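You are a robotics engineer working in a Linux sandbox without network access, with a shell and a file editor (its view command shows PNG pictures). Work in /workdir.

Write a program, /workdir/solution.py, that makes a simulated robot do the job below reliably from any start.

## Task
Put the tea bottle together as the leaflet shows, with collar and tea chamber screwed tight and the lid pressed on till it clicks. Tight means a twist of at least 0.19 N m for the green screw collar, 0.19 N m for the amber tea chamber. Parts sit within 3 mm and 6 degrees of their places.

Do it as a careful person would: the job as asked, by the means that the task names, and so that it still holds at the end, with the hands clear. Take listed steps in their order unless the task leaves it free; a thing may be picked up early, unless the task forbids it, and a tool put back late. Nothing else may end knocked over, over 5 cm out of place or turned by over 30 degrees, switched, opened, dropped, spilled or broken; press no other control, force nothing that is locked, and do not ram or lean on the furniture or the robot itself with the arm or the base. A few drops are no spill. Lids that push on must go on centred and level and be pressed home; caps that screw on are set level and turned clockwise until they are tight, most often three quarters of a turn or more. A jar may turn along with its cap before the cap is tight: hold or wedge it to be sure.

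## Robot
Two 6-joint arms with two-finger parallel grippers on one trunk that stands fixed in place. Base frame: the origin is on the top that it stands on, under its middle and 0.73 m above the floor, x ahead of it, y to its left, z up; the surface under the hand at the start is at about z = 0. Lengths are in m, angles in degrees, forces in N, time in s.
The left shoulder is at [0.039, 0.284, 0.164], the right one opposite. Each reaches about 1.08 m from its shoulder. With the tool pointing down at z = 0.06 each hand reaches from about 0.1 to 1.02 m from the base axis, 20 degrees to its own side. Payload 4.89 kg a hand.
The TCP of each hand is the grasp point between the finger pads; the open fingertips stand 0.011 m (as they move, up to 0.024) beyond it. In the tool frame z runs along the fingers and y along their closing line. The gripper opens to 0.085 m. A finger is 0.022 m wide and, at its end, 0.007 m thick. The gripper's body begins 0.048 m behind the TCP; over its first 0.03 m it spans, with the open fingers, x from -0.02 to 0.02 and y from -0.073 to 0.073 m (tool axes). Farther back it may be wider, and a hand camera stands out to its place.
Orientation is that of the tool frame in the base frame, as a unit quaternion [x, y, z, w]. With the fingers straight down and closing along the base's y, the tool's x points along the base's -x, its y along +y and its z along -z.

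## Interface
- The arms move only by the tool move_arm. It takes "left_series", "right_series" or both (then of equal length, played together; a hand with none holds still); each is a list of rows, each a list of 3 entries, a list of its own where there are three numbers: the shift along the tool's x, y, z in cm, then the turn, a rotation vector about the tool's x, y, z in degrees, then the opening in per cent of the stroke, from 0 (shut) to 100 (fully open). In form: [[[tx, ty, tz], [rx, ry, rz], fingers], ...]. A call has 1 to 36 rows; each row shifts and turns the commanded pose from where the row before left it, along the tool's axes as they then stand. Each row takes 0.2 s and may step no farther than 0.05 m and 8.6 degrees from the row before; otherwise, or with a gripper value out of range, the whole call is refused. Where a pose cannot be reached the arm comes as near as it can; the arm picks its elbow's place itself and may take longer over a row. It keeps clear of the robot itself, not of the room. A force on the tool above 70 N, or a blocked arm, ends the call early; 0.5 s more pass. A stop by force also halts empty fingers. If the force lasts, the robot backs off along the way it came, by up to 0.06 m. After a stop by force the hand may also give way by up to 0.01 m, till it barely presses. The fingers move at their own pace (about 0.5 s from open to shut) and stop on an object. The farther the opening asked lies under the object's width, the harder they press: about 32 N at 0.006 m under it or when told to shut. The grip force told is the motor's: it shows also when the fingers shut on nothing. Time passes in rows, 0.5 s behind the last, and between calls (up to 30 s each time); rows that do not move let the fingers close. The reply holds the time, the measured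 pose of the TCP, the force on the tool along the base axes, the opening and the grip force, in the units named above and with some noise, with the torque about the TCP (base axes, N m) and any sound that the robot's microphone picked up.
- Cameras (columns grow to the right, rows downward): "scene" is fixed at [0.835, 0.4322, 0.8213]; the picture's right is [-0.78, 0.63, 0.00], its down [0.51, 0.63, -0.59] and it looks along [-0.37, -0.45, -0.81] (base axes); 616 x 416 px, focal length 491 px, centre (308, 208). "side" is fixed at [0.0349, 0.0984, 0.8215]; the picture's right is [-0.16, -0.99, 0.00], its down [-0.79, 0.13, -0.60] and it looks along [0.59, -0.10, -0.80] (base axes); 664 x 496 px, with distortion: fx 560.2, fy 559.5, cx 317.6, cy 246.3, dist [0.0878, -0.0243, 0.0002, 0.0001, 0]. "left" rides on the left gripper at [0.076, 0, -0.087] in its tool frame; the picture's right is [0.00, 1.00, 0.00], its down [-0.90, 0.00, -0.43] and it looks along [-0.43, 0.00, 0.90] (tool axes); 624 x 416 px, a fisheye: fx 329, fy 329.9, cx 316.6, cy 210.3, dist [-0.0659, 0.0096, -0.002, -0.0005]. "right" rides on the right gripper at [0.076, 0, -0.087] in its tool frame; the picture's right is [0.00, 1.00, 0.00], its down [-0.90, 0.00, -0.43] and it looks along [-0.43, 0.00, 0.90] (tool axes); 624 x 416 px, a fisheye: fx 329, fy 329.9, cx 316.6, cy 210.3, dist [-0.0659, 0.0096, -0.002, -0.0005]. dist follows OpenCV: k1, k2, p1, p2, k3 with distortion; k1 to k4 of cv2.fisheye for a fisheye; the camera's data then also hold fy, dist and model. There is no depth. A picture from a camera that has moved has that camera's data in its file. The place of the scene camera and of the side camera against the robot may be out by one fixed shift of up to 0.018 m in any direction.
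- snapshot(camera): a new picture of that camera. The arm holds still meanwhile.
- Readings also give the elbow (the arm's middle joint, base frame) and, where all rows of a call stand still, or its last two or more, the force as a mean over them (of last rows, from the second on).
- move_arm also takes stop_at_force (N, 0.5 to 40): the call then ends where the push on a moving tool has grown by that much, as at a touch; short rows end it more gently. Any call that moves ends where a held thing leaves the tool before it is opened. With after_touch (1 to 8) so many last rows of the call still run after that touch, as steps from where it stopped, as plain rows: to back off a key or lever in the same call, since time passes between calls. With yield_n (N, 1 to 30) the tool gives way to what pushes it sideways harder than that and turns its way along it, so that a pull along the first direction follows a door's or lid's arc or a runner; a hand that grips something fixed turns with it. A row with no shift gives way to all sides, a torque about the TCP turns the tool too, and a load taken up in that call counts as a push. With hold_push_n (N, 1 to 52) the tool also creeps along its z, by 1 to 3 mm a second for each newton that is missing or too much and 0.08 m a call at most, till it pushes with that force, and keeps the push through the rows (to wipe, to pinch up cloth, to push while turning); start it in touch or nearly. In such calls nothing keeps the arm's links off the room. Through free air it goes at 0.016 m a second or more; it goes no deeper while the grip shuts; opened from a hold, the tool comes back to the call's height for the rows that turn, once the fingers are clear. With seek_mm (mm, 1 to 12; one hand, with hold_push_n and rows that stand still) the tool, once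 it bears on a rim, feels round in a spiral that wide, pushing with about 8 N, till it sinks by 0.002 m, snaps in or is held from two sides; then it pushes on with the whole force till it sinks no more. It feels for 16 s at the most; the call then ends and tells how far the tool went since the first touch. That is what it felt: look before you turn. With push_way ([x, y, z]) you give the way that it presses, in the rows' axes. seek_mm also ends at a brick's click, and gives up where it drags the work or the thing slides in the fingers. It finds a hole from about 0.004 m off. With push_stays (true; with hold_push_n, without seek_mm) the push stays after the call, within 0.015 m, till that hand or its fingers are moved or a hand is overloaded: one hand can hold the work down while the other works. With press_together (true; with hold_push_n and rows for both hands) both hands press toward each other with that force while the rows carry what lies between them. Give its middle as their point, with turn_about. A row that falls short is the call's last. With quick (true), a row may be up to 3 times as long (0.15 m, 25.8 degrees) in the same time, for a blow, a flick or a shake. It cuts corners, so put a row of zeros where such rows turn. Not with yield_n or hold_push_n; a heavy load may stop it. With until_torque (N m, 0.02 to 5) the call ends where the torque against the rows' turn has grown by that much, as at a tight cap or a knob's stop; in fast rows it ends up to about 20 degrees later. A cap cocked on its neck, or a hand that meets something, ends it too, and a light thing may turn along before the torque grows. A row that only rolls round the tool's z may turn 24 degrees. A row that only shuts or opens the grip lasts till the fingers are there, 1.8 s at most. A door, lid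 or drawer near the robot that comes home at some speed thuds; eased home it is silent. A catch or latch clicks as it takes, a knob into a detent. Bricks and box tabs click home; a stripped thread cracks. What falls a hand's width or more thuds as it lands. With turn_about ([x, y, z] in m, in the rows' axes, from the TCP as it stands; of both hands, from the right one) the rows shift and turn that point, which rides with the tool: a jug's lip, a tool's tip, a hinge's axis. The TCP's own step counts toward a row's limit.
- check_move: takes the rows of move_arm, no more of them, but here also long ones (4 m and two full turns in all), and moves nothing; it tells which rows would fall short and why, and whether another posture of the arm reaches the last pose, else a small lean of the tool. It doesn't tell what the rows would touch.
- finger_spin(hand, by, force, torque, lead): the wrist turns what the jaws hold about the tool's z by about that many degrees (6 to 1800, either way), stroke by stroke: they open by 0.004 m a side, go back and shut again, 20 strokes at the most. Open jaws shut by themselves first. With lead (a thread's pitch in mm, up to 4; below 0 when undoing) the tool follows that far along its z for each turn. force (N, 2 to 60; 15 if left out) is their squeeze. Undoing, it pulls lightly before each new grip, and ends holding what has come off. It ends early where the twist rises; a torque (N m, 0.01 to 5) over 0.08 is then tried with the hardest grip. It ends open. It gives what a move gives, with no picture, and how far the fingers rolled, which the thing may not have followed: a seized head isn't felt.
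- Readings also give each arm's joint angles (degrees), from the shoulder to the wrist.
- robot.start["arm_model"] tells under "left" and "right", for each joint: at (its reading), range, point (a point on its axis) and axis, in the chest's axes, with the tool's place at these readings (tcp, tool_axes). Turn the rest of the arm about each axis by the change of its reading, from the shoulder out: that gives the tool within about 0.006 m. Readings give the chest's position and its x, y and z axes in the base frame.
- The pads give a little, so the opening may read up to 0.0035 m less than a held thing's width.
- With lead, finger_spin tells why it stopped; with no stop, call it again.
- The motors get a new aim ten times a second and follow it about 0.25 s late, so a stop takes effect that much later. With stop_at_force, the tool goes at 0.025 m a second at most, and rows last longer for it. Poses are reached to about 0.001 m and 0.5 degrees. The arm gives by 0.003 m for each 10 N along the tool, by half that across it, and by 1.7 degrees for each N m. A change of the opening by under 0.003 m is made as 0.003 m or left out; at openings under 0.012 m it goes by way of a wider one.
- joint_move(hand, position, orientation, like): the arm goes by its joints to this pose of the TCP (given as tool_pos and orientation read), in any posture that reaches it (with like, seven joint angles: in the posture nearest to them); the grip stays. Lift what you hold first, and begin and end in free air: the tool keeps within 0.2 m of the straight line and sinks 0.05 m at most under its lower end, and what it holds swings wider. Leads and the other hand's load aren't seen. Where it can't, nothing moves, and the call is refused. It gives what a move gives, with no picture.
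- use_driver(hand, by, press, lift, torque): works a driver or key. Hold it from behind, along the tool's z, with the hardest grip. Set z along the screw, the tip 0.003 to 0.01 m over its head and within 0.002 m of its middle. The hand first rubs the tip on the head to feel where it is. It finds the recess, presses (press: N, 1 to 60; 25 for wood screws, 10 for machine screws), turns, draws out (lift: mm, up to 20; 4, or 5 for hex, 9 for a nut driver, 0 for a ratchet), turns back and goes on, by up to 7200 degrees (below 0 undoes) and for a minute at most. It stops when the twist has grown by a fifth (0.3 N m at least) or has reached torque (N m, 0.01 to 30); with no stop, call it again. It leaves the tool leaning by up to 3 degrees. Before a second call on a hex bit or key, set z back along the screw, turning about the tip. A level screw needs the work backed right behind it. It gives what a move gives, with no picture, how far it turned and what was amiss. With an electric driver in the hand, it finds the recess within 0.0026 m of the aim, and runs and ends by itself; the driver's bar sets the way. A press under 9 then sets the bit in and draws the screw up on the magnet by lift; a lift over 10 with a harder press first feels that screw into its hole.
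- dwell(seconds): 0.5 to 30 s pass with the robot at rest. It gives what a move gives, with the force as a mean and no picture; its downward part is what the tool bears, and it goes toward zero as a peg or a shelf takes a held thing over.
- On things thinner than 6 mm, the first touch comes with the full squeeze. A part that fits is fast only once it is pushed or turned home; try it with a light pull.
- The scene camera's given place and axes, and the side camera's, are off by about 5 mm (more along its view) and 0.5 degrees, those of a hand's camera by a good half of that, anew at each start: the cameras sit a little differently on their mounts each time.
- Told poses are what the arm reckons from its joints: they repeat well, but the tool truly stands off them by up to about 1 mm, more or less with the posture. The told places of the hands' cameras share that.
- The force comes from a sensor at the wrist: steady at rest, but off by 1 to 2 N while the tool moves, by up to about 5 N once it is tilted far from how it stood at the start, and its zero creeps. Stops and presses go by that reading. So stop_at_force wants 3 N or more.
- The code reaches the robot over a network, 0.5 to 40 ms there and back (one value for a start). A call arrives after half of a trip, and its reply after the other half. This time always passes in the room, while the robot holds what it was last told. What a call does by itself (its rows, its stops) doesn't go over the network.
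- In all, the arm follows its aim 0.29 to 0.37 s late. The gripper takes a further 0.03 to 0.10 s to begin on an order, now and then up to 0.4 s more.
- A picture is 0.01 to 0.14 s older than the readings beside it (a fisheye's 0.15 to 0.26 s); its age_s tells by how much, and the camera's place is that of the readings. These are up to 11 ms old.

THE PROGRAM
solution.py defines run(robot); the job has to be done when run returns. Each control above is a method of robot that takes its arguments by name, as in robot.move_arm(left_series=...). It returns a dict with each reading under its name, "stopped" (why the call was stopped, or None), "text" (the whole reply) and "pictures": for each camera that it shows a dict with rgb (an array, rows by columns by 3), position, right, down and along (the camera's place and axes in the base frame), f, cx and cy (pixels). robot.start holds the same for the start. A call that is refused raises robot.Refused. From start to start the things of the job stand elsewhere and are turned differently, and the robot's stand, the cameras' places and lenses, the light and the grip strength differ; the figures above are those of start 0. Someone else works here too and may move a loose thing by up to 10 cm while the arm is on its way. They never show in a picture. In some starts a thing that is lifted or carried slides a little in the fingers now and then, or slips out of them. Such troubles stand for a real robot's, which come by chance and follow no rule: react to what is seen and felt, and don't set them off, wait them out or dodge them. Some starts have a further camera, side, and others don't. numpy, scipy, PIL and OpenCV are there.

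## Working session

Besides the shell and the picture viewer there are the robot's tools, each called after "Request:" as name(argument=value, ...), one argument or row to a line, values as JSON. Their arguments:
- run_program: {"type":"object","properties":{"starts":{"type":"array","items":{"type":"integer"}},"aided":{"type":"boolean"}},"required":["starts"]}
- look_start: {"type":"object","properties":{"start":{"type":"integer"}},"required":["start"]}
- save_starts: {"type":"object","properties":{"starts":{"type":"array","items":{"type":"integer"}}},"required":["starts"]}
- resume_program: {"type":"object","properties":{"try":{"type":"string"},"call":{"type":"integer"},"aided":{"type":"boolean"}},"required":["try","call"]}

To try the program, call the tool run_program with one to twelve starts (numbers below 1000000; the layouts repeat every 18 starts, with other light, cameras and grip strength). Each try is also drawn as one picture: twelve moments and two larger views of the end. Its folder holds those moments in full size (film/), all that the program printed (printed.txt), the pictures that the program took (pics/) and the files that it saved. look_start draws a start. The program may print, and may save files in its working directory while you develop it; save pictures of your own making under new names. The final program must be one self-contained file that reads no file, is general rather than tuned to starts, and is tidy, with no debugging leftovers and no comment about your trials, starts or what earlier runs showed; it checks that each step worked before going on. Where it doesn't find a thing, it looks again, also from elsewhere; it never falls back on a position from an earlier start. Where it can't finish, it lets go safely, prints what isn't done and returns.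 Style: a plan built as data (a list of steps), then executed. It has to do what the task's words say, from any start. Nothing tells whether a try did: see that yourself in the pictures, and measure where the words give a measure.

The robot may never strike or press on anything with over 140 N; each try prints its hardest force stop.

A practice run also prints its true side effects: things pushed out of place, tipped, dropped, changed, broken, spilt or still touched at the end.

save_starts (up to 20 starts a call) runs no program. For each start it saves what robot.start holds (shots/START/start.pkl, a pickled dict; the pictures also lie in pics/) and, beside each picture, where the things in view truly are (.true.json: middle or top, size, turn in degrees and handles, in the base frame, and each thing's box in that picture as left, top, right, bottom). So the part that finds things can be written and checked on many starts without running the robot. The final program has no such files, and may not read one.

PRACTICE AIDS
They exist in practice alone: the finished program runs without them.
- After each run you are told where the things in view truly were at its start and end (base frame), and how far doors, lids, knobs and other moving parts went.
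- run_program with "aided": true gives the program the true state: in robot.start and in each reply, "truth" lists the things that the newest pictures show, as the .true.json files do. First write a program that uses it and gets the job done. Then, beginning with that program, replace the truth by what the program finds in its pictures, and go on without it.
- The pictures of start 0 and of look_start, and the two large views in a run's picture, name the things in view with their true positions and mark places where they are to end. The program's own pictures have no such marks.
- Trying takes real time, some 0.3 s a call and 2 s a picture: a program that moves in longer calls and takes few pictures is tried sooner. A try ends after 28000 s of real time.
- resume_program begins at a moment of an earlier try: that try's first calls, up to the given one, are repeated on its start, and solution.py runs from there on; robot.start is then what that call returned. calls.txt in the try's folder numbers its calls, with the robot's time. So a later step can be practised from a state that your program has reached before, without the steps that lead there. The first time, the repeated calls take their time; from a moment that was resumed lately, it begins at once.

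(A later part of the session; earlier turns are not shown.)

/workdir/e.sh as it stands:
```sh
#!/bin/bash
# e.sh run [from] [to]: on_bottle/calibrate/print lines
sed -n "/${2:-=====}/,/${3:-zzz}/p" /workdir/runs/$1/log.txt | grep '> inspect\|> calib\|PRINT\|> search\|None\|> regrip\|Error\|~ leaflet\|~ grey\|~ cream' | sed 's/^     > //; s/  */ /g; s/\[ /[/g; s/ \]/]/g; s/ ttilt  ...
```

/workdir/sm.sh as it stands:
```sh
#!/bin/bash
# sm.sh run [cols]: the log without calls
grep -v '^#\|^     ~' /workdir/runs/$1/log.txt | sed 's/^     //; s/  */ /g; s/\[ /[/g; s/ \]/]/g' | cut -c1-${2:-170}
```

Request:
run_program(
  starts=[3,7,2,4,5,8],
  aided=true,
)

```text
start 3: the program ran to its end; ended at 770 s after 554 calls; force stops 0; side effects: none; picture: runs/028_start3/film.png
truly, at the start (base frame, m): tea bottle body middle [0.186, 0.005, 0.063], turned -65.0 degrees; teal grip sleeve middle [0.264, 0.227, 0.034], turned -100.0 degrees; steel strainer basket middle [0.251, 0.152, 0.038], turned -100.0 degrees; orange seal ring middle [0.153, 0.169, 0.021], turned -100.0 degrees; steel sieve disc middle [0.124, -0.231, 0.022], turned -89.0 degrees; green screw collar middle [0.122, -0.155, 0.028], turned -89.0 degrees; amber tea chamber middle [0.222, -0.153, 0.037], turned -89.0 degrees; tea bottle lid middle [0.224, -0.229, 0.015], turned -89.0 degrees; tea bottle leaflet middle [0.526, 0.037, 0.133], turned -101.0 degrees
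truly, at the end (base frame, m): tea bottle body middle [0.184, 0.019, 0.063], turned -107.0 degrees; teal grip sleeve middle [0.184, 0.019, 0.038], turned 175.0 degrees; steel strainer basket middle [0.184, 0.019, 0.107], turned -78.0 degrees; orange seal ring middle [0.184, 0.018, 0.129], turned -62.0 degrees; steel sieve disc middle [0.184, 0.019, 0.156], turned -88.0 degrees; green screw collar middle [0.184, 0.019, 0.134], turned -120.0 degrees; amber tea chamber middle [0.184, 0.019, 0.171], turned -82.0 degrees; tea bottle lid middle [0.184, 0.019, 0.201], turned -46.0 degrees; tea bottle leaflet middle [0.526, 0.037, 0.133], turned -101.0 degrees; yellow t-shirt middle [0.383, 0.535, 0.011], its own corners (two of the hem, then the upper outer ends) [[0.493, 0.563, 0.013], [0.492, 0.487, 0.008], [0.413, 0.469, 0.009], [0.413, 0.598, 0.011]], the middle of its top edge [0.495, 0.54, 0.009], 28% lying open; grey tea bottle tray middle [0.208, 0.198, 0.012], turned -100.0 degrees
the bottle is put together

start 7: the program ran to its end; ended at 693 s after 501 calls; force stops 0; side effects: none; picture: runs/028_start7/film.png
truly, at the start (base frame, m): tea bottle body middle [0.184, 0.04, 0.063], turned -54.0 degrees; teal grip sleeve middle [0.238, 0.235, 0.034], turned -94.0 degrees; steel strainer basket middle [0.233, 0.159, 0.038], turned -94.0 degrees; orange seal ring middle [0.133, 0.166, 0.021], turned -94.0 degrees; steel sieve disc middle [0.143, -0.234, 0.022], turned -91.0 degrees; green screw collar middle [0.145, -0.158, 0.028], turned -91.0 degrees; amber tea chamber middle [0.245, -0.16, 0.037], turned -91.0 degrees; tea bottle lid middle [0.243, -0.236, 0.015], turned -91.0 degrees; tea bottle leaflet middle [0.478, -0.06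, 0.133], turned -105.0 degrees
truly, at the end (base frame, m): tea bottle body middle [0.191, 0.059, 0.063], turned -164.0 degrees; teal grip sleeve middle [0.191, 0.058, 0.038], turned 114.0 degrees; steel strainer basket middle [0.192, 0.058, 0.107], turned 136.0 degrees; orange seal ring middle [0.191, 0.058, 0.129], turned 153.0 degrees; steel sieve disc middle [0.191, 0.059, 0.156], turned -102.0 degrees; green screw collar middle [0.191, 0.059, 0.134], turned 156.0 degrees; amber tea chamber middle [0.191, 0.059, 0.171], turned -107.0 degrees; tea bottle lid middle [0.191, 0.059, 0.201], turned -47.0 degrees; tea bottle leaflet middle [0.478, -0.06, 0.133], turned -105.0 degrees; yellow t-shirt middle [0.383, 0.535, 0.011], its own corners (two of the hem, then the upper outer ends) [[0.493, 0.563, 0.013], [0.492, 0.487, 0.008], [0.413, 0.469, 0.009], [0.413, 0.598, 0.011]], the middle of its top edge [0.495, 0.54, 0.009], 28% lying open
the bottle is put together

start 2: the program ran to its end; ended at 746 s after 547 calls; force stops 0; side effects: none; picture: runs/028_start2/film.png
truly, at the start (base frame, m): tea bottle body middle [0.501, -0.013, 0.063], turned 121.0 degrees; teal grip sleeve middle [0.465, -0.235, 0.034], turned 97.0 degrees; steel strainer basket middle [0.456, -0.159, 0.038], turned 97.0 degrees; orange seal ring middle [0.555, -0.146, 0.021], turned 97.0 degrees; steel sieve disc middle [0.564, 0.234, 0.022], turned 98.0 degrees; green screw collar middle [0.575, 0.159, 0.028], turned 98.0 degrees; amber tea chamber middle [0.476, 0.146, 0.037], turned 98.0 degrees; tea bottle lid middle [0.465, 0.221, 0.015], turned 98.0 degrees; grey tea bottle tray middle [0.51, -0.19, 0.012], turned 97.0 degrees; cream tea bottle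 tray middle [0.52, 0.19, 0.007], turned 98.0 degrees; tea bottle leaflet middle [0.24, -0.068, 0.133], turned 76.0 degrees
truly, at the end (base frame, m): tea bottle body middle [0.502, -0.012, 0.063], turned 102.0 degrees; teal grip sleeve middle [0.502, -0.012, 0.038], turned 51.0 degrees; steel strainer basket middle [0.501, -0.012, 0.106], turned 91.0 degrees; orange seal ring middle [0.502, -0.013, 0.129], turned 91.0 degrees; steel sieve disc middle [0.502, -0.012, 0.156], turned 141.0 degrees; green screw collar middle [0.502, -0.012, 0.134], turned 16.0 degrees; amber tea chamber middle [0.502, -0.012, 0.171], turned 70.0 degrees; tea bottle lid middle [0.502, -0.012, 0.201], turned 82.0 degrees; grey tea bottle tray middle [0.51, -0.19, 0.012], turned 97.0 degrees; cream tea bottle tray middle [0.52, 0.19, 0.007], turned 98.0 degrees; tea bottle leaflet middle [0.24, -0.068, 0.133], turned 76.0 degrees; yellow t-shirt middle [0.317, -0.535, 0.011], its own corners (two of the hem, then the upper outer ends) [[0.207, -0.563, 0.013], [0.208, -0.487, 0.008], [0.287, -0.469, 0.009], [0.288, -0.598, 0.011]], the middle of its top edge [0.205, -0.54, 0.009], 28% lying open
push the ring down: a part slipped out of the fingers
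the bottle is put together

start 4: the program ran to its end; ended at 767 s after 569 calls; force stops 0; side effects: none; picture: runs/028_start4/film.png
truly, at the start (base frame, m): tea bottle body middle [0.44, -0.064, 0.063], turned 115.0 degrees; teal grip sleeve middle [0.423, -0.289, 0.034], turned 91.0 degrees; steel strainer basket middle [0.421, -0.213, 0.038], turned 91.0 degrees; orange seal ring middle [0.521, -0.211, 0.021], turned 91.0 degrees; steel sieve disc middle [0.495, 0.188, 0.022], turned 94.0 degrees; green screw collar middle [0.5, 0.112, 0.028], turned 94.0 degrees; amber tea chamber middle [0.4, 0.106, 0.037], turned 94.0 degrees; tea bottle lid middle [0.395, 0.182, 0.015], turned 94.0 degrees; cream tea bottle tray middle [0.448, 0.147, 0.007], turned 94.0 degrees; grey tea bottle tray middle [0.472, -0.25, 0.012], turned 91.0 degrees; tea bottle leaflet middle [0.176, -0.099, 0.133], turned 96.0 degrees
truly, at the end (base frame, m): tea bottle body middle [0.446, -0.071, 0.063], turned 94.0 degrees; teal grip sleeve middle [0.446, -0.071, 0.038], turned 58.0 degrees; steel strainer basket middle [0.446, -0.071, 0.107], turned 83.0 degrees; orange seal ring middle [0.447, -0.071, 0.129], turned 82.0 degrees; steel sieve disc middle [0.446, -0.071, 0.156], turned 68.0 degrees; green screw collar middle [0.446, -0.071, 0.134], turned 27.0 degrees; amber tea chamber middle [0.446, -0.071, 0.171], turned 86.0 degrees; tea bottle lid middle [0.446, -0.071, 0.201], turned 69.0 degrees; grey tea bottle tray middle [0.472, -0.25, 0.012], turned 91.0 degrees; cream tea bottle tray middle [0.448, 0.147, 0.007], turned 94.0 degrees; tea bottle leaflet middle [0.176, -0.099, 0.133], turned 96.0 degrees
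the bottle is put together

start 5: the program ran to its end; ended at 2062 s after 1022 calls; force stops 0; side effects: none; picture: runs/028_start5/film.png
truly, at the start (base frame, m): tea bottle body middle [0.485, -0.036, 0.063], turned 84.0 degrees; teal grip sleeve middle [0.456, -0.275, 0.034], turned 81.0 degrees; steel strainer basket middle [0.468, -0.2, 0.038], turned 81.0 degrees; orange seal ring middle [0.567, -0.216, 0.021], turned 81.0 degrees; steel sieve disc middle [0.556, 0.187, 0.022], turned 103.0 degrees; green screw collar middle [0.573, 0.113, 0.028], turned 103.0 degrees; amber tea chamber middle [0.475, 0.091, 0.037], turned 103.0 degrees; tea bottle lid middle [0.459, 0.165, 0.015], turned 103.0 degrees; grey tea bottle tray middle [0.511, -0.245, 0.012], turned 81.0 degrees; cream tea bottle tray middle [0.516, 0.139, 0.007], turned 103.0 degrees
truly, at the end (base frame, m): tea bottle body middle [0.493, -0.039, 0.063], turned 47.0 degrees; teal grip sleeve middle [0.493, -0.038, 0.038], turned 24.0 degrees; steel strainer basket middle [0.493, -0.038, 0.107], turned 74.0 degrees; orange seal ring middle [0.493, -0.038, 0.129], turned 63.0 degrees; steel sieve disc middle [0.493, -0.039, 0.156], turned 50.0 degrees; green screw collar middle [0.493, -0.039, 0.134], turned 42.0 degrees; amber tea chamber middle [0.493, -0.039, 0.171], turned 41.0 degrees; tea bottle lid middle [0.444, -0.271, 0.034], turned -169.0 degrees; grey tea bottle tray middle [0.511, -0.244, 0.012], turned 81.0 degrees; tea bottle leaflet middle [0.244, -0.148, 0.133], turned 100.0 degrees; cream tea bottle tray middle [0.516, 0.139, 0.007], turned 103.0 degrees
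set the chamber on the collar: a part slipped out of the fingers
set the lid on the chamber: a part slipped out of the fingers
set the lid on the chamber: the lid isn't on the bottle
set the lid on the chamber: the lid is nowhere to be seen
set the lid on the chamber: the lid is nowhere to be seen
set the lid on the chamber: the lid is nowhere to be seen
set the lid on the chamber: the lid is nowhere to be seen
set the lid on the chamber: the lid is nowhere to be seen
not done: set the lid on the chamber; press the lid home

start 8: the program ran to its end; ended at 1218 s after 958 calls; force stops 0; side effects: none; picture: runs/028_start8/film.png
truly, at the start (base frame, m): tea bottle body middle [0.2, -0.014, 0.063], turned -128.0 degrees; teal grip sleeve middle [0.226, 0.235, 0.034], turned -92.0 degrees; steel strainer basket middle [0.223, 0.159, 0.038], turned -92.0 degrees; orange seal ring middle [0.124, 0.163, 0.021], turned -92.0 degrees; steel sieve disc middle [0.14, -0.227, 0.022], turned -92.0 degrees; green screw collar middle [0.143, -0.151, 0.028], turned -92.0 degrees; amber tea chamber middle [0.242, -0.155, 0.037], turned -92.0 degrees; tea bottle lid middle [0.24, -0.231, 0.015], turned -92.0 degrees; tea bottle leaflet middle [0.484, 0.014, 0.133], turned -71.0 degrees
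truly, at the end (base frame, m): tea bottle body middle [0.198, -0.006, 0.063], turned -172.0 degrees; teal grip sleeve middle [0.198, -0.006, 0.038], turned 170.0 degrees; steel strainer basket middle [0.197, -0.007, 0.107], turned 138.0 degrees; orange seal ring middle [0.197, -0.007, 0.129], turned -151.0 degrees; steel sieve disc middle [0.197, -0.006, 0.156], turned -84.0 degrees; green screw collar middle [0.198, -0.006, 0.134], turned -141.0 degrees; amber tea chamber middle [0.028, 0.08, 0.026], turned 40.0 degrees; tea bottle lid middle [0.24, -0.231, 0.015], turned -92.0 degrees; tea bottle leaflet middle [0.484, 0.014, 0.133], turned -71.0 degrees; yellow t-shirt middle [0.383, 0.535, 0.011], its own corners (two of the hem, then the upper outer ends) [[0.493, 0.563, 0.013], [0.492, 0.487, 0.008], [0.413, 0.469, 0.009], [0.413, 0.598, 0.011]], the middle of its top edge [0.495, 0.54, 0.009], 28% lying open
calibrate the left camera: the left camera's views of the body don't agree
slide the sleeve onto the body: the fingers met something on their way down to the sleeve
push the ring down: a part slipped out of the fingers
lay the disc in the collar: the fingers missed the disc
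lay the disc in the collar: the fingers missed the disc
lay the disc in the collar: the fingers missed the disc
set the chamber on the collar: the chamber doesn't go onto the bottle
set the chamber on the collar: the chamber isn't on the bottle
set the chamber on the collar: the chamber is out of reach
not done: set the chamber on the collar; screw the chamber tight; set the lid on the chamber; press the lid home
```

```bash
cd /workdir && ./sm.sh 028_start8 190 | sed -n '11,$p' | grep -v '^-- \(approach\|take\|line_up\|lower\|inspect\|let_go\)\|spot_bottle [0-9]\|regrip' | sed 's/ ttilt 0//g; s/tilt 0.0 //g' | awk 'NR<=100'
```

```text
===== calibrate left
PRINT calibrate the left camera: the left camera's views of the body don't agree
===== calibrate left
> calibrate left [-1.2 -0. -3.2 4.4 -3.6 1.9] body [199.8 -13.9 62.5] sc 0.00 ERR [-0.2 0.1 -0.5]
===== calibrate right
> calibrate right [-3. -2.7 -5. 3.3 7. 1.] body [200.5 -12.6 62.5] sc 0.00 ERR [0.5 1.4 -0.5]
===== put sleeve
> choose sleeve left h165 p0 room 15.0 at [234. 260. 73.]
> spot sleeve [227.1 234.5 34.6] sc 0.51 ERR [1.1 -0.5 0.6]
> spot sleeve [227.2 234.6 34.6] sc 0.51 ERR [1.2 -0.4 0.6]
> measure_held sleeve [235.7 -62.1 172.9] tilt 0.1 sc 0.52 ERR [-0.3 -1.1 0.9]
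> measure_held sleeve [234.7 -61.5 172.7] sc 0.51 ERR [-0.3 -1.5 0.7]
> line_up sleeve [21.3 15.4 66.1]
> inspect sleeve [199.2 -13.4 40.3] tilt 0.3 sc 0.44 ERR [0.2 0.6 2.3] | 0.5 2.7
===== put sleeve
> choose sleeve right h240 p0 room 15.0 at [177. -1. 79.]
> spot sleeve [201.7 -11.7 34.6] sc 0.43 ERR [2.7 2.3 -3.3]
> spot sleeve [202.8 -11.1 34.6] sc 0.38 ERR [2.8 2.9 -3.3] ttilt 1
PRINT slide the sleeve onto the body: the fingers met something on their way down to the sleeve
> inspect sleeve [199.4 -11.8 39.1] tilt 0.5 sc 0.42 ERR [0.4 1.2 1.1] | 0.6 1.4
===== put basket
> choose basket left h150 p0 room 15.0 at [226. 164. 85.]
> spot basket [224.1 158.3 38.6] sc 0.45 ERR [1.1 -0.7 0.6]
> spot basket [224. 158.1 38.6] sc 0.47 ERR [1. -0.9 0.6]
> measure_held basket [233.6 -60.2 179.8] tilt 0.6 sc 0.53 ERR [-0.4 -0.2 2.8] ttilt 1
> measure_held basket [233.3 -62. 176.6] tilt 0.5 sc 0.51 ERR [-0.7 0. 2.6]
> line_up basket [0.7 0.4 75.1]
> inspect basket [199.3 -12.6 109.1] tilt 0.5 sc 0.57 ERR [0.3 -0.6 2.1] | 0.8 2.5
===== put basket
> choose basket right h240 p0 room 15.0 at [199. -13. 155.]
> measure_held basket [236.4 36.2 174.1] tilt 1.2 sc 0.50 ERR [1.4 1.2 0.1] ttilt 1
> measure_held basket [235.9 36.3 176.4] tilt 0.3 sc 0.49 ERR [1.9 2.3 0.4] ttilt 1
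> line_up basket [-2.3 -2.2 80.2]
> inspect basket [199.6 -13.8 108.3] tilt 3.3 sc 0.48 ERR [1.6 0.2 1.3] | 1.5 1.7
===== put basket
> choose basket right h271 p3 room 15.0 at [200. -11. 154.]
> measure_held basket [237.9 38.5 175.2] tilt 3.0 sc 0.46 ERR [0.9 1.5 0.2] ttilt 4
> measure_held basket [243.9 35.1 176.8] tilt 0.6 sc 0.45 ERR [0.9 2.1 0.8] ttilt 1
> line_up basket [0.3 -0.4 79.4]
> inspect basket [208. -13.9 108.7] tilt 3.8 sc 0.48 ERR [2. -0.9 1.7] | 0.9 2.1
===== put ring
> choose ring left h135 p0 room 15.0 at [124. 166. 37.]
> spot ring [124.4 161.4 21.3] sc 0.67 ERR [0.4 -1.6 0.3]
> spot ring [124.4 161.5 21.3] sc 0.66 ERR [0.4 -1.5 0.3]
-- coax_ring 
> measure_held ring [242.7 -60.9 168.1] tilt 0.5 sc 0.64 ERR [0.7 -0.9 2.1]
> measure_held ring [240.9 -62.4 168.2] tilt 0.6 sc 0.64 ERR [0.9 -0.4 2.2] ttilt 1
> measure_held ring [241.8 -62.8 168.1] tilt 0.6 sc 0.63 ERR [0.8 -0.8 2.1] ttilt 1
> line_up ring [0.7 -0.1 14.8]
> inspect ring [205.3 -13.1 139.8] tilt 1.3 sc 0.66 ERR [-0.7 -0.1 2.8] | 1.0 2.1
===== ease_down ring
PRINT push the ring down: a part slipped out of the fingers
> inspect ring [206.3 -13.4 130.9] tilt 3.8 sc 0.57 ERR [0.3 0.6 1.9] | 0.8 2.2
===== put collar
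> choose collar right h225 p0 room 15.0 at [142. -150. 38.]
> spot collar [144.2 -149.6 28.] sc 0.45 ERR [1.2 1.4 0.]
> spot collar [144.2 -149.5 28.] sc 0.46 ERR [1.2 1.5 0.]
> measure_held collar [242.5 33.4 179.3] tilt 0.2 sc 0.43 ERR [1.5 1.4 0.3]
> measure_held collar [243.5 35.6 179.1] tilt 0.2 sc 0.42 ERR [1.5 1.6 0.1]
> line_up collar [-0.2 -0.2 31.5]
> inspect collar [205. -14.3 144.5] tilt 0.3 sc 0.51 ERR [1. 0.7 2.5] | 0.3 2.5
===== screw collar
> inspect collar [205.1 -4.8 136.] tilt 0.5 sc 0.50 ERR [1.1 0.2 2.] | 0.3 2.0
===== put disc
> choose disc right h210 p14 room 15.0 at [144. -222. 48.]
> spot disc [141.1 -226.2 21.9] sc 0.38 ERR [1.1 0.8 -0.1]
> spot disc [140.9 -226.2 25.8] tilt 1.4 sc 0.50 ERR [0.9 0.8 3.8]
> spot disc [141.1 -225.8 21.9] sc 0.39 ERR [1.1 1.2 -0.1]
> spot disc [141.4 -225.9 21.9] sc 0.37 ERR [1.4 1.1 -0.1]
> measure_held disc [241.8 42.9 189.3] tilt 0.2 sc 0.36 ERR [1.8 1.9 0.3] ttilt 1
> measure_held disc [241. 44.5 190.2] tilt 0.2 sc 0.37 ERR [1. 1.5 0.2]
> line_up disc [3.9 4.5 41.3]
> inspect disc [205.2 -3.3 157.6] tilt 7.0 sc 0.39 ERR [1.2 1.7 1.6] ttilt 4 | 1.1 1.7
===== put disc
> choose disc right h239 p7 room 15.0 at [207. -1. 185.]
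> measure_held disc [242.1 43.3 189.7] tilt 0.3 sc 0.41 ERR [1.1 1.3 2.7] ttilt 3
> measure_held disc [240.1 43.8 190.3] tilt 0.2 sc 0.42 ERR [1.1 0.8 2.3] ttilt 3
> line_up disc [0.4 0.8 41.6]
> inspect disc [206. -4.6 166.9] tilt 7.9 sc 0.40 ERR [2. 0.4 10.9] ttilt 2 | 0.9 11.0
===== put disc
> choose disc right h272 p-8 room 15.0 at [206. -8. 194.]
PRINT lay the disc in the collar: the fingers missed the disc
> inspect disc [205.9 -5. 166.] tilt 9.3 sc 0.39 ERR [1.9 0. 10.] ttilt 2 | 0.8 10.1
===== put disc
> choose disc right h261 p-9 room 15.0 at [205. -9. 193.]
PRINT lay the disc in the collar: the fingers missed the disc
> inspect disc [205.2 -6.1 166.5] tilt 12.8 sc 0.40 ERR [2.2 -0.1 10.5] ttilt 8 | 1.8 10.6
===== put disc
> choose disc right h256 p-13 room 15.0 at [204. -12. 193.]
PRINT lay the disc in the collar: the fingers missed the disc
> inspect disc [204.8 -5.8 166.4] tilt 11.8 sc 0.40 ERR [1.8 0.2 10.4] ttilt 8 | 1.5 10.5
===== put disc
> choose disc right h248 p-12 room 15.0 at [203. -11. 193.]
> measure_held disc [242.8 45.5 175.1] tilt 11.3 sc 0.37 ERR [2.8 4.5 -4.9] ttilt 3
> measure_held disc [240.9 41.7 189.5] tilt 0.5 sc 0.39 ERR [2.9 4.7 -4.5] ttilt 8
> measure_held disc [240.9 44.2 189.3] tilt 0.2 sc 0.42 ERR [2.9 4.2 -4.7] ttilt 8
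> line_up disc [-5.5 -7.8 55.2]
> inspect disc [204.9 -4. 157.2] tilt 3.3 sc 0.38 ERR [0.9 1. 1.2] ttilt 4 | 0.7 1.3
===== put chamber
> choose chamber right h210 p0 room 15.0 at [243. -156. 59.]
```

```bash
cd /workdir && sed -n '/===== put chamber/,$p' runs/028_start8/log.txt | grep -v 'snap \|n3 |\|~ [sbrd]\|~ collar' | cut -c1-140 | sed 's/  */ /g' | awk 'NR>=14 && NR<=75'; for r in 8 2; do grep -B6 'PRINT push the ring' runs/028_start$r/log.txt | cut -c1-170; done; for r in 3 7 2 4 5; do echo $r; ./e.sh 028_start$r | grep -v 'regrip\|calib\|PRINT\|search\|None' | sed 's/\[[^]]*\] tilt/t/; s/ERR \[\S* \S* /dz /; s/\] / /; s/| //' | tr '\n' ';'; echo; done
```

```text
#595 t789 R n7 | 243.4 -153.7 242.5 h210 l0.3 F[1.0,-0.3,-0.5] T-0.01 c44.0 w51.8 g21.6 
 ~ chamber [0.241,-0.155,0.221] tilt 0 yaw -92.0
#596 t791 R n7 | 243.2 44.2 241.6 h233 l0.2 F[0.8,-0.9,0.1] T0.00 c44.0 w51.8 g21.3 
 ~ chamber [0.241,0.043,0.22] tilt 0 yaw -70.0
#597 t792 R n1 | 241.5 43.4 241.2 h233 l0.3 F[0.7,-1.0,0.0] T0.00 c44.0 w51.8 g21.3 
 > measure_held chamber [241.1 42.4 222.4] tilt 0.1 sc 0.46 ERR [1.1 0.4 2.4] ttilt 0
 > spot_bottle 0.5 [205.1 -4.1 62.5] tilt 0.0 sc 0.48 ERR [ 1.1 0.9 -0.5] ttilt 0
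#600 t794 R n1 | 241.0 45.1 239.8 h233 l0.3 F[0.6,-0.4,-0.2] T0.01 c44.0 w51.8 g21.2 
 > measure_held chamber [240.6 44.5 220.9] tilt 0.4 sc 0.45 ERR [0.6 0.5 1.9] ttilt 0
 > spot_bottle 0.3 [204.9 -3.8 62.5] tilt 0.0 sc 0.48 ERR [ 0.9 1.2 -0.5] ttilt 0
#603 t797 R n4 | 205.7 -4.1 239.6 h233 l0.3 F[1.0,0.0,-0.3] T0.01 c44.0 w51.8 g21.6 
 ~ chamber [0.204,-0.006,0.218] tilt 0 yaw -69.0
#604 t798 R n1 | 205.0 -4.0 224.6 h233 l0.3 F[0.9,-0.1,0.0] T0.02 c44.0 w51.8 g21.6 
 ~ chamber [0.204,-0.005,0.203] tilt 0 yaw -69.0
 > line_up chamber [ 0.4 0.5 48.8]
-- lower chamber
#611 t807 R n7 saf=4.0| 205.8 -3.1 200.3 h233 l0.3 F[0.6,-0.5,1.4] T0.01 c44.0 w51.8 g21.3 r7: TOUCH
 ~ chamber [0.204,-0.005,0.179] tilt 0 yaw -69.0
#613 t809 R n1 | 205.7 -3.2 214.9 h233 l0.3 F[0.8,-0.1,0.0] T0.01 c64.0 w64.1 g0.0 
-- inspect chamber
#614 t811 R n1 | 205.6 -3.2 254.4 h233 l0.3 F[0.7,-0.2,-0.2] T0.00 c85.0 w85.3 g0.0 
#615 t813 R n9 | 184.1 -5.2 253.8 h183 l0.6 F[1.2,-0.5,0.0] T-0.01 c85.0 w85.3 g0.1 
#616 t814 R n1 | 185.8 -4.5 253.8 h183 l0.1 F[0.5,-0.4,0.1] T0.01 c85.0 w85.3 g0.1 
#619 t819 R n16 | 209.1 -23.0 253.1 h283 l0.4 F[0.5,0.0,0.2] T0.00 c85.0 w85.3 g0.0 
 > spot_bottle 0.7 [205.2 -4.5 62.5] tilt 0.0 sc 0.41 ERR [ 1.2 1.5 -0.5] ttilt 0
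 > inspect chamber [205.1 -5. 181.7] tilt 0.0 sc 0.48 ERR [1.1 1. 2.7] ttilt 0 | 0.5 2.8
===== put chamber
-- approach chamber
 > choose chamber right h240 p0 room 15.0 at [205. -5. 204.]
-- take chamber
#623 t823 R n8 | 205.2 -5.5 253.3 h240 l0.3 F[0.4,-0.3,0.3] T0.00 c64.0 w64.1 g0.0 
#624 t824 R n1 | 204.8 -4.5 235.2 h240 l0.3 F[0.4,0.3,0.5] T0.02 c64.0 w64.1 g0.2 
#627 t828 R n7 saf=4.0| 205.3 -4.3 203.4 h240 l0.3 F[0.7,-0.2,0.3] T0.00 c64.0 w64.1 g0.0 
-- line_up chamber
#629 t831 R n1 | 204.6 -4.8 243.3 h240 l0.3 F[1.0,-0.1,-0.5] T-0.01 c44.0 w51.1 g21.3 
 ~ chamber [0.204,-0.006,0.219] tilt 1 yaw -69.0
#630 t832 R n4 | 242.4 44.0 241.7 h233 l0.2 F[0.6,-0.7,-0.2] T0.02 c44.0 w51.1 g21.3 
 ~ chamber [0.241,0.043,0.217] tilt 0 yaw -76.0
#631 t833 R n1 | 241.7 44.7 242.3 h233 l0.2 F[0.7,-0.3,-0.2] T0.01 c44.0 w51.1 g21.4 
 > measure_held chamber [241.5 44.1 220.5] tilt 0.1 sc 0.43 ERR [1.5 1.1 2.5] ttilt 0
 > spot_bottle 3.2 [203.8 -1.6 62.5] tilt 0.0 sc 0.48 ERR [ 0.8 1.4 -0.5] ttilt 0
#634 t835 R n1 | 239.2 47.1 243.1 h233 l0.2 F[0.7,-0.8,-0.4] T-0.01 c44.0 w51.1 g21.4 
 ~ chamber [0.238,0.046,0.219] tilt 0 yaw -76.0
 > measure_held chamber [239.2 46.8 221.1] tilt 0.1 sc 0.44 ERR [1.2 0.8 2.1] ttilt 0
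 > spot_bottle 0.3 [203.8 -1.3 62.5] tilt 0.0 sc 0.48 ERR [ 0.8 1.7 -0.5] ttilt 0
#637 t838 R n4 | 203.9 -1.7 243.4 h233 l0.5 F[1.2,-0.1,-0.4] T0.02 c44.0 w51.1 g21.6 
 ~ chamber [0.203,-0.003,0.219] tilt 1 yaw -76.0
#638 t839 R n1 | 204.2 -1.5 227.5 h233 l0.2 F[1.1,-0.5,0.5] T0.02 c44.0 w51.1 g21.4 
 ~ chamber [0.203,-0.003,0.203] tilt 0 yaw -76.0
 > line_up chamber [ 0.1 0.2 51.9]
-- lower chamber
#645 t848 R n7 saf=4.0| 204.1 -1.2 203.6 h233 l0.3 F[0.4,-0.5,1.4] T0.02 c44.0 w51.1 g21.6 r7: TOUCH
 ~ chamber [0.203,-0.003,0.179] tilt 0 yaw -76.0
#647 t851 R n1 | 204.3 -1.6 218.8 h233 l0.3 F[0.5,-0.2,-0.6] T-0.01 c64.0 w64.4 g0.2 
-- inspect chamber
#648 t852 R n1 | 204.3 -1.4 253.7 h233 l0.3 F[0.8,-0.1,-0.3] T-0.01 c85.0 w85.3 g0.1 
#649 t854 R n9 | 183.8 -3.0 253.6 h184 l0.5 F[1.1,0.0,-0.4] T0.01 c85.0 w85.3 g0.0 
#650 t855 R n1 | 183.1 -2.3 253.3 h183 l0.3 F[1.3,-0.2,0.3] T0.02 c85.0 w85.3 g0.1 
#653 t860 R n16 | 209.3 -20.3 253.2 h284 l0.4 F[0.5,-0.2,0.2] T0.00 c85.0 w85.3 g0.0 
 > spot_bottle 1.0 [204.2 -2.3 62.5] tilt 0.0 sc 0.40 ERR [ 1.2 0.7 -0.5] ttilt 0
 > inspect chamber [203.7 -2.4 182.1] tilt 0.2 sc 0.46 ERR [0.7 0.6 3.1] ttilt 0 | 0.5 3.2
===== put chamber
     > inspect ring [205.3 -13.1 139.8] tilt 1.3 sc 0.66 ERR [-0.7 -0.1  2.8] ttilt 0 | 1.0 2.1
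===== ease_down ring
#318 t434 L n15 | 205.4 -13.7 173.2 h80 l0.2 F[-0.8,-0.1,0.6] T0.00 c36.2 w36.4 g0.1 
#319 t436 L n6 saf=15.0| 206.4 -14.4 154.4 h81 l0.1 F[-1.2,0.0,2.9] T-0.01 c36.2 w33.1 g13.5 r6: TOUCH
     ~ ring [0.206,-0.014,0.129] tilt 0 yaw -101.0
#320 t436 L n1 | 205.3 -13.7 172.6 h81 l0.3 F[-1.0,0.8,0.2] T-0.02 c36.2 w34.6 g0.0 r1: the held thing left the tool
PRINT push the ring down: a part slipped out of the fingers
     > inspect ring [502.9 -11.6 136.3] tilt 3.5 sc 0.54 ERR [ 1.9  2.4 -1.7] ttilt 0 | 1.2 -1.4
===== ease_down ring
#199 t265 R n15 | 501.8 -12.8 173.7 h165 l0.3 F[0.0,-0.3,0.0] T0.00 c36.2 w36.7 g0.1 
#200 t267 R n6 saf=15.0| 502.8 -12.3 155.3 h165 l0.6 F[-0.4,-0.6,3.6] T-0.01 c36.2 w33.6 g18.8 r6: TOUCH
     ~ ring [0.502,-0.013,0.13] tilt 1 yaw 113.0
#201 t268 R n1 | 502.3 -12.5 170.6 h165 l0.4 F[0.1,-0.2,-0.4] T0.00 c36.2 w36.5 g0.1 r1: the held thing left the tool
PRINT push the ring down: a part slipped out of the fingers
3
sleeve t 0.2 sc 0.44 dz 0.2 0.2 0.6;basket t 1.3 sc 0.58 dz 1.2 1.1 1.6;ring t 1.2 sc 0.61 dz 1.6 ttilt 1 1.2 -0.1;ring t 4.1 sc 0.58 dz 1.1 0.6 1.4;collar t 0.3 sc 0.58 dz 1.5 0.2 1.5;collar t 0.3 sc 0.57 dz 1.1 0.1 1.1;disc t 2.7 sc 0.37 dz 0.6 0.7 0.7;disc t 1.2 sc 0.44 dz 1.4 ttilt 2 1.0 1.5;chamber t 0.5 sc 0.54 dz 1.3 0.3 1.4;chamber t 0.2 sc 0.56 dz 1.5 0.3 1.6;lid t 0.5 sc 0.60 dz 1.1 0.6 1.7;lid t 0.3 sc 0.60 dz 1.8 0.3 1.8;
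7
sleeve t 0.5 sc 0.47 dz -0.2 0.1 0.1;basket t 0.0 sc 0.53 dz 0.7 0.5 1.1;ring t 1.9 sc 0.64 dz 2. ttilt 2 0.2 0.3;ring t 0.7 sc 0.56 dz 1.2 0.4 1.5;collar t 0.3 sc 0.61 dz 1. 0.5 1.0;collar t 0.2 sc 0.59 dz 0.5 0.2 0.5;disc t 1.5 sc 0.42 dz 0.1 ttilt 2 1.1 0.2;chamber t 0.2 sc 0.61 dz 1.2 0.2 1.3;chamber t 0.0 sc 0.62 dz 1.2 0.1 1.3;lid t 0.2 sc 0.64 dz 1.8 0.3 1.4;lid t 0.4 sc 0.64 dz 1.3 0.2 1.4;
2
sleeve t 0.2 sc 0.52 dz -0.1 0.1 0.3;basket t 0.5 sc 0.57 dz 0.2 0.7 0.6;ring t 3.5 sc 0.54 dz -1.7 1.2 -1.4;ring t 3.2 sc 0.50 dz -1.4 ttilt 1 0.6 -1.1;collar t 0.2 sc 0.56 dz 1.8 0.3 1.8;collar t 0.3 sc 0.54 dz 1.8 0.3 1.8;disc t 3.4 sc 0.45 dz 1.1 ttilt 3 0.3 1.2;disc t 3.3 sc 0.44 dz -0.8 ttilt 3 0.1 -0.7;disc t 2.9 sc 0.46 dz -0.6 ttilt 3 0.1 -0.5;chamber t 0.2 sc 0.47 dz 1.7 0.5 1.8;chamber t 0.1 sc 0.48 dz 1.7 0.5 1.8;lid t 0.1 sc 0.63 dz 2.2 0.8 1.8;lid t 0.4 sc 0.61 dz 2. 0.6 2.1;
4
sleeve t 0.5 sc 0.53 dz -0.5 0.2 -0.2;basket t 0.5 sc 0.55 dz -0.3 0.8 0.1;ring t 6.2 sc 0.57 dz -1.2 0.8 -0.9;ring t 1.9 sc 0.56 dz 0.6 1.9 0.9;collar t 0.7 sc 0.51 dz 1.2 0.1 1.2;collar t 0.3 sc 0.52 dz 1.2 0.1 1.2;disc t 7.5 sc 0.37 dz 1.1 ttilt 8 1.0 1.2;disc t 2.1 sc 0.45 dz -0.7 ttilt 2 0.3 -0.6;chamber t 0.2 sc 0.45 dz 1.4 0.3 1.5;chamber t 0.0 sc 0.44 dz 1.6 0.1 1.7;lid t 1.4 sc 0.49 dz 2.2 0.7 1.7;lid t 1.8 sc 0.49 dz 2.2 0.6 2.3;
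5
sleeve t 0.3 sc 0.50 dz 0.4 0.4 0.8;basket t 1.0 sc 0.56 dz 0.8 0.9 1.2;ring t 0.7 sc 0.62 dz 1.1 0.9 0.4;ring t 2.7 sc 0.53 dz -0.7 0.6 -0.4;collar t 0.1 sc 0.62 dz 1.1 0.2 1.1;collar t 0.3 sc 0.58 dz 1.5 0.2 1.5;disc t 0.3 sc 0.47 dz -0.1 0.3 0.0;chamber t 0.2 sc 0.54 dz 1.2 0.1 1.3;chamber t 0.1 sc 0.54 dz 1. 0.1 1.1; ~ grey t 0 yaw 81.0; ~ grey t 0 yaw 81.0; ~ grey t 0 yaw 81.0; ~ grey t 0 yaw 81.0; ~ grey t 0 yaw 81.0;
```

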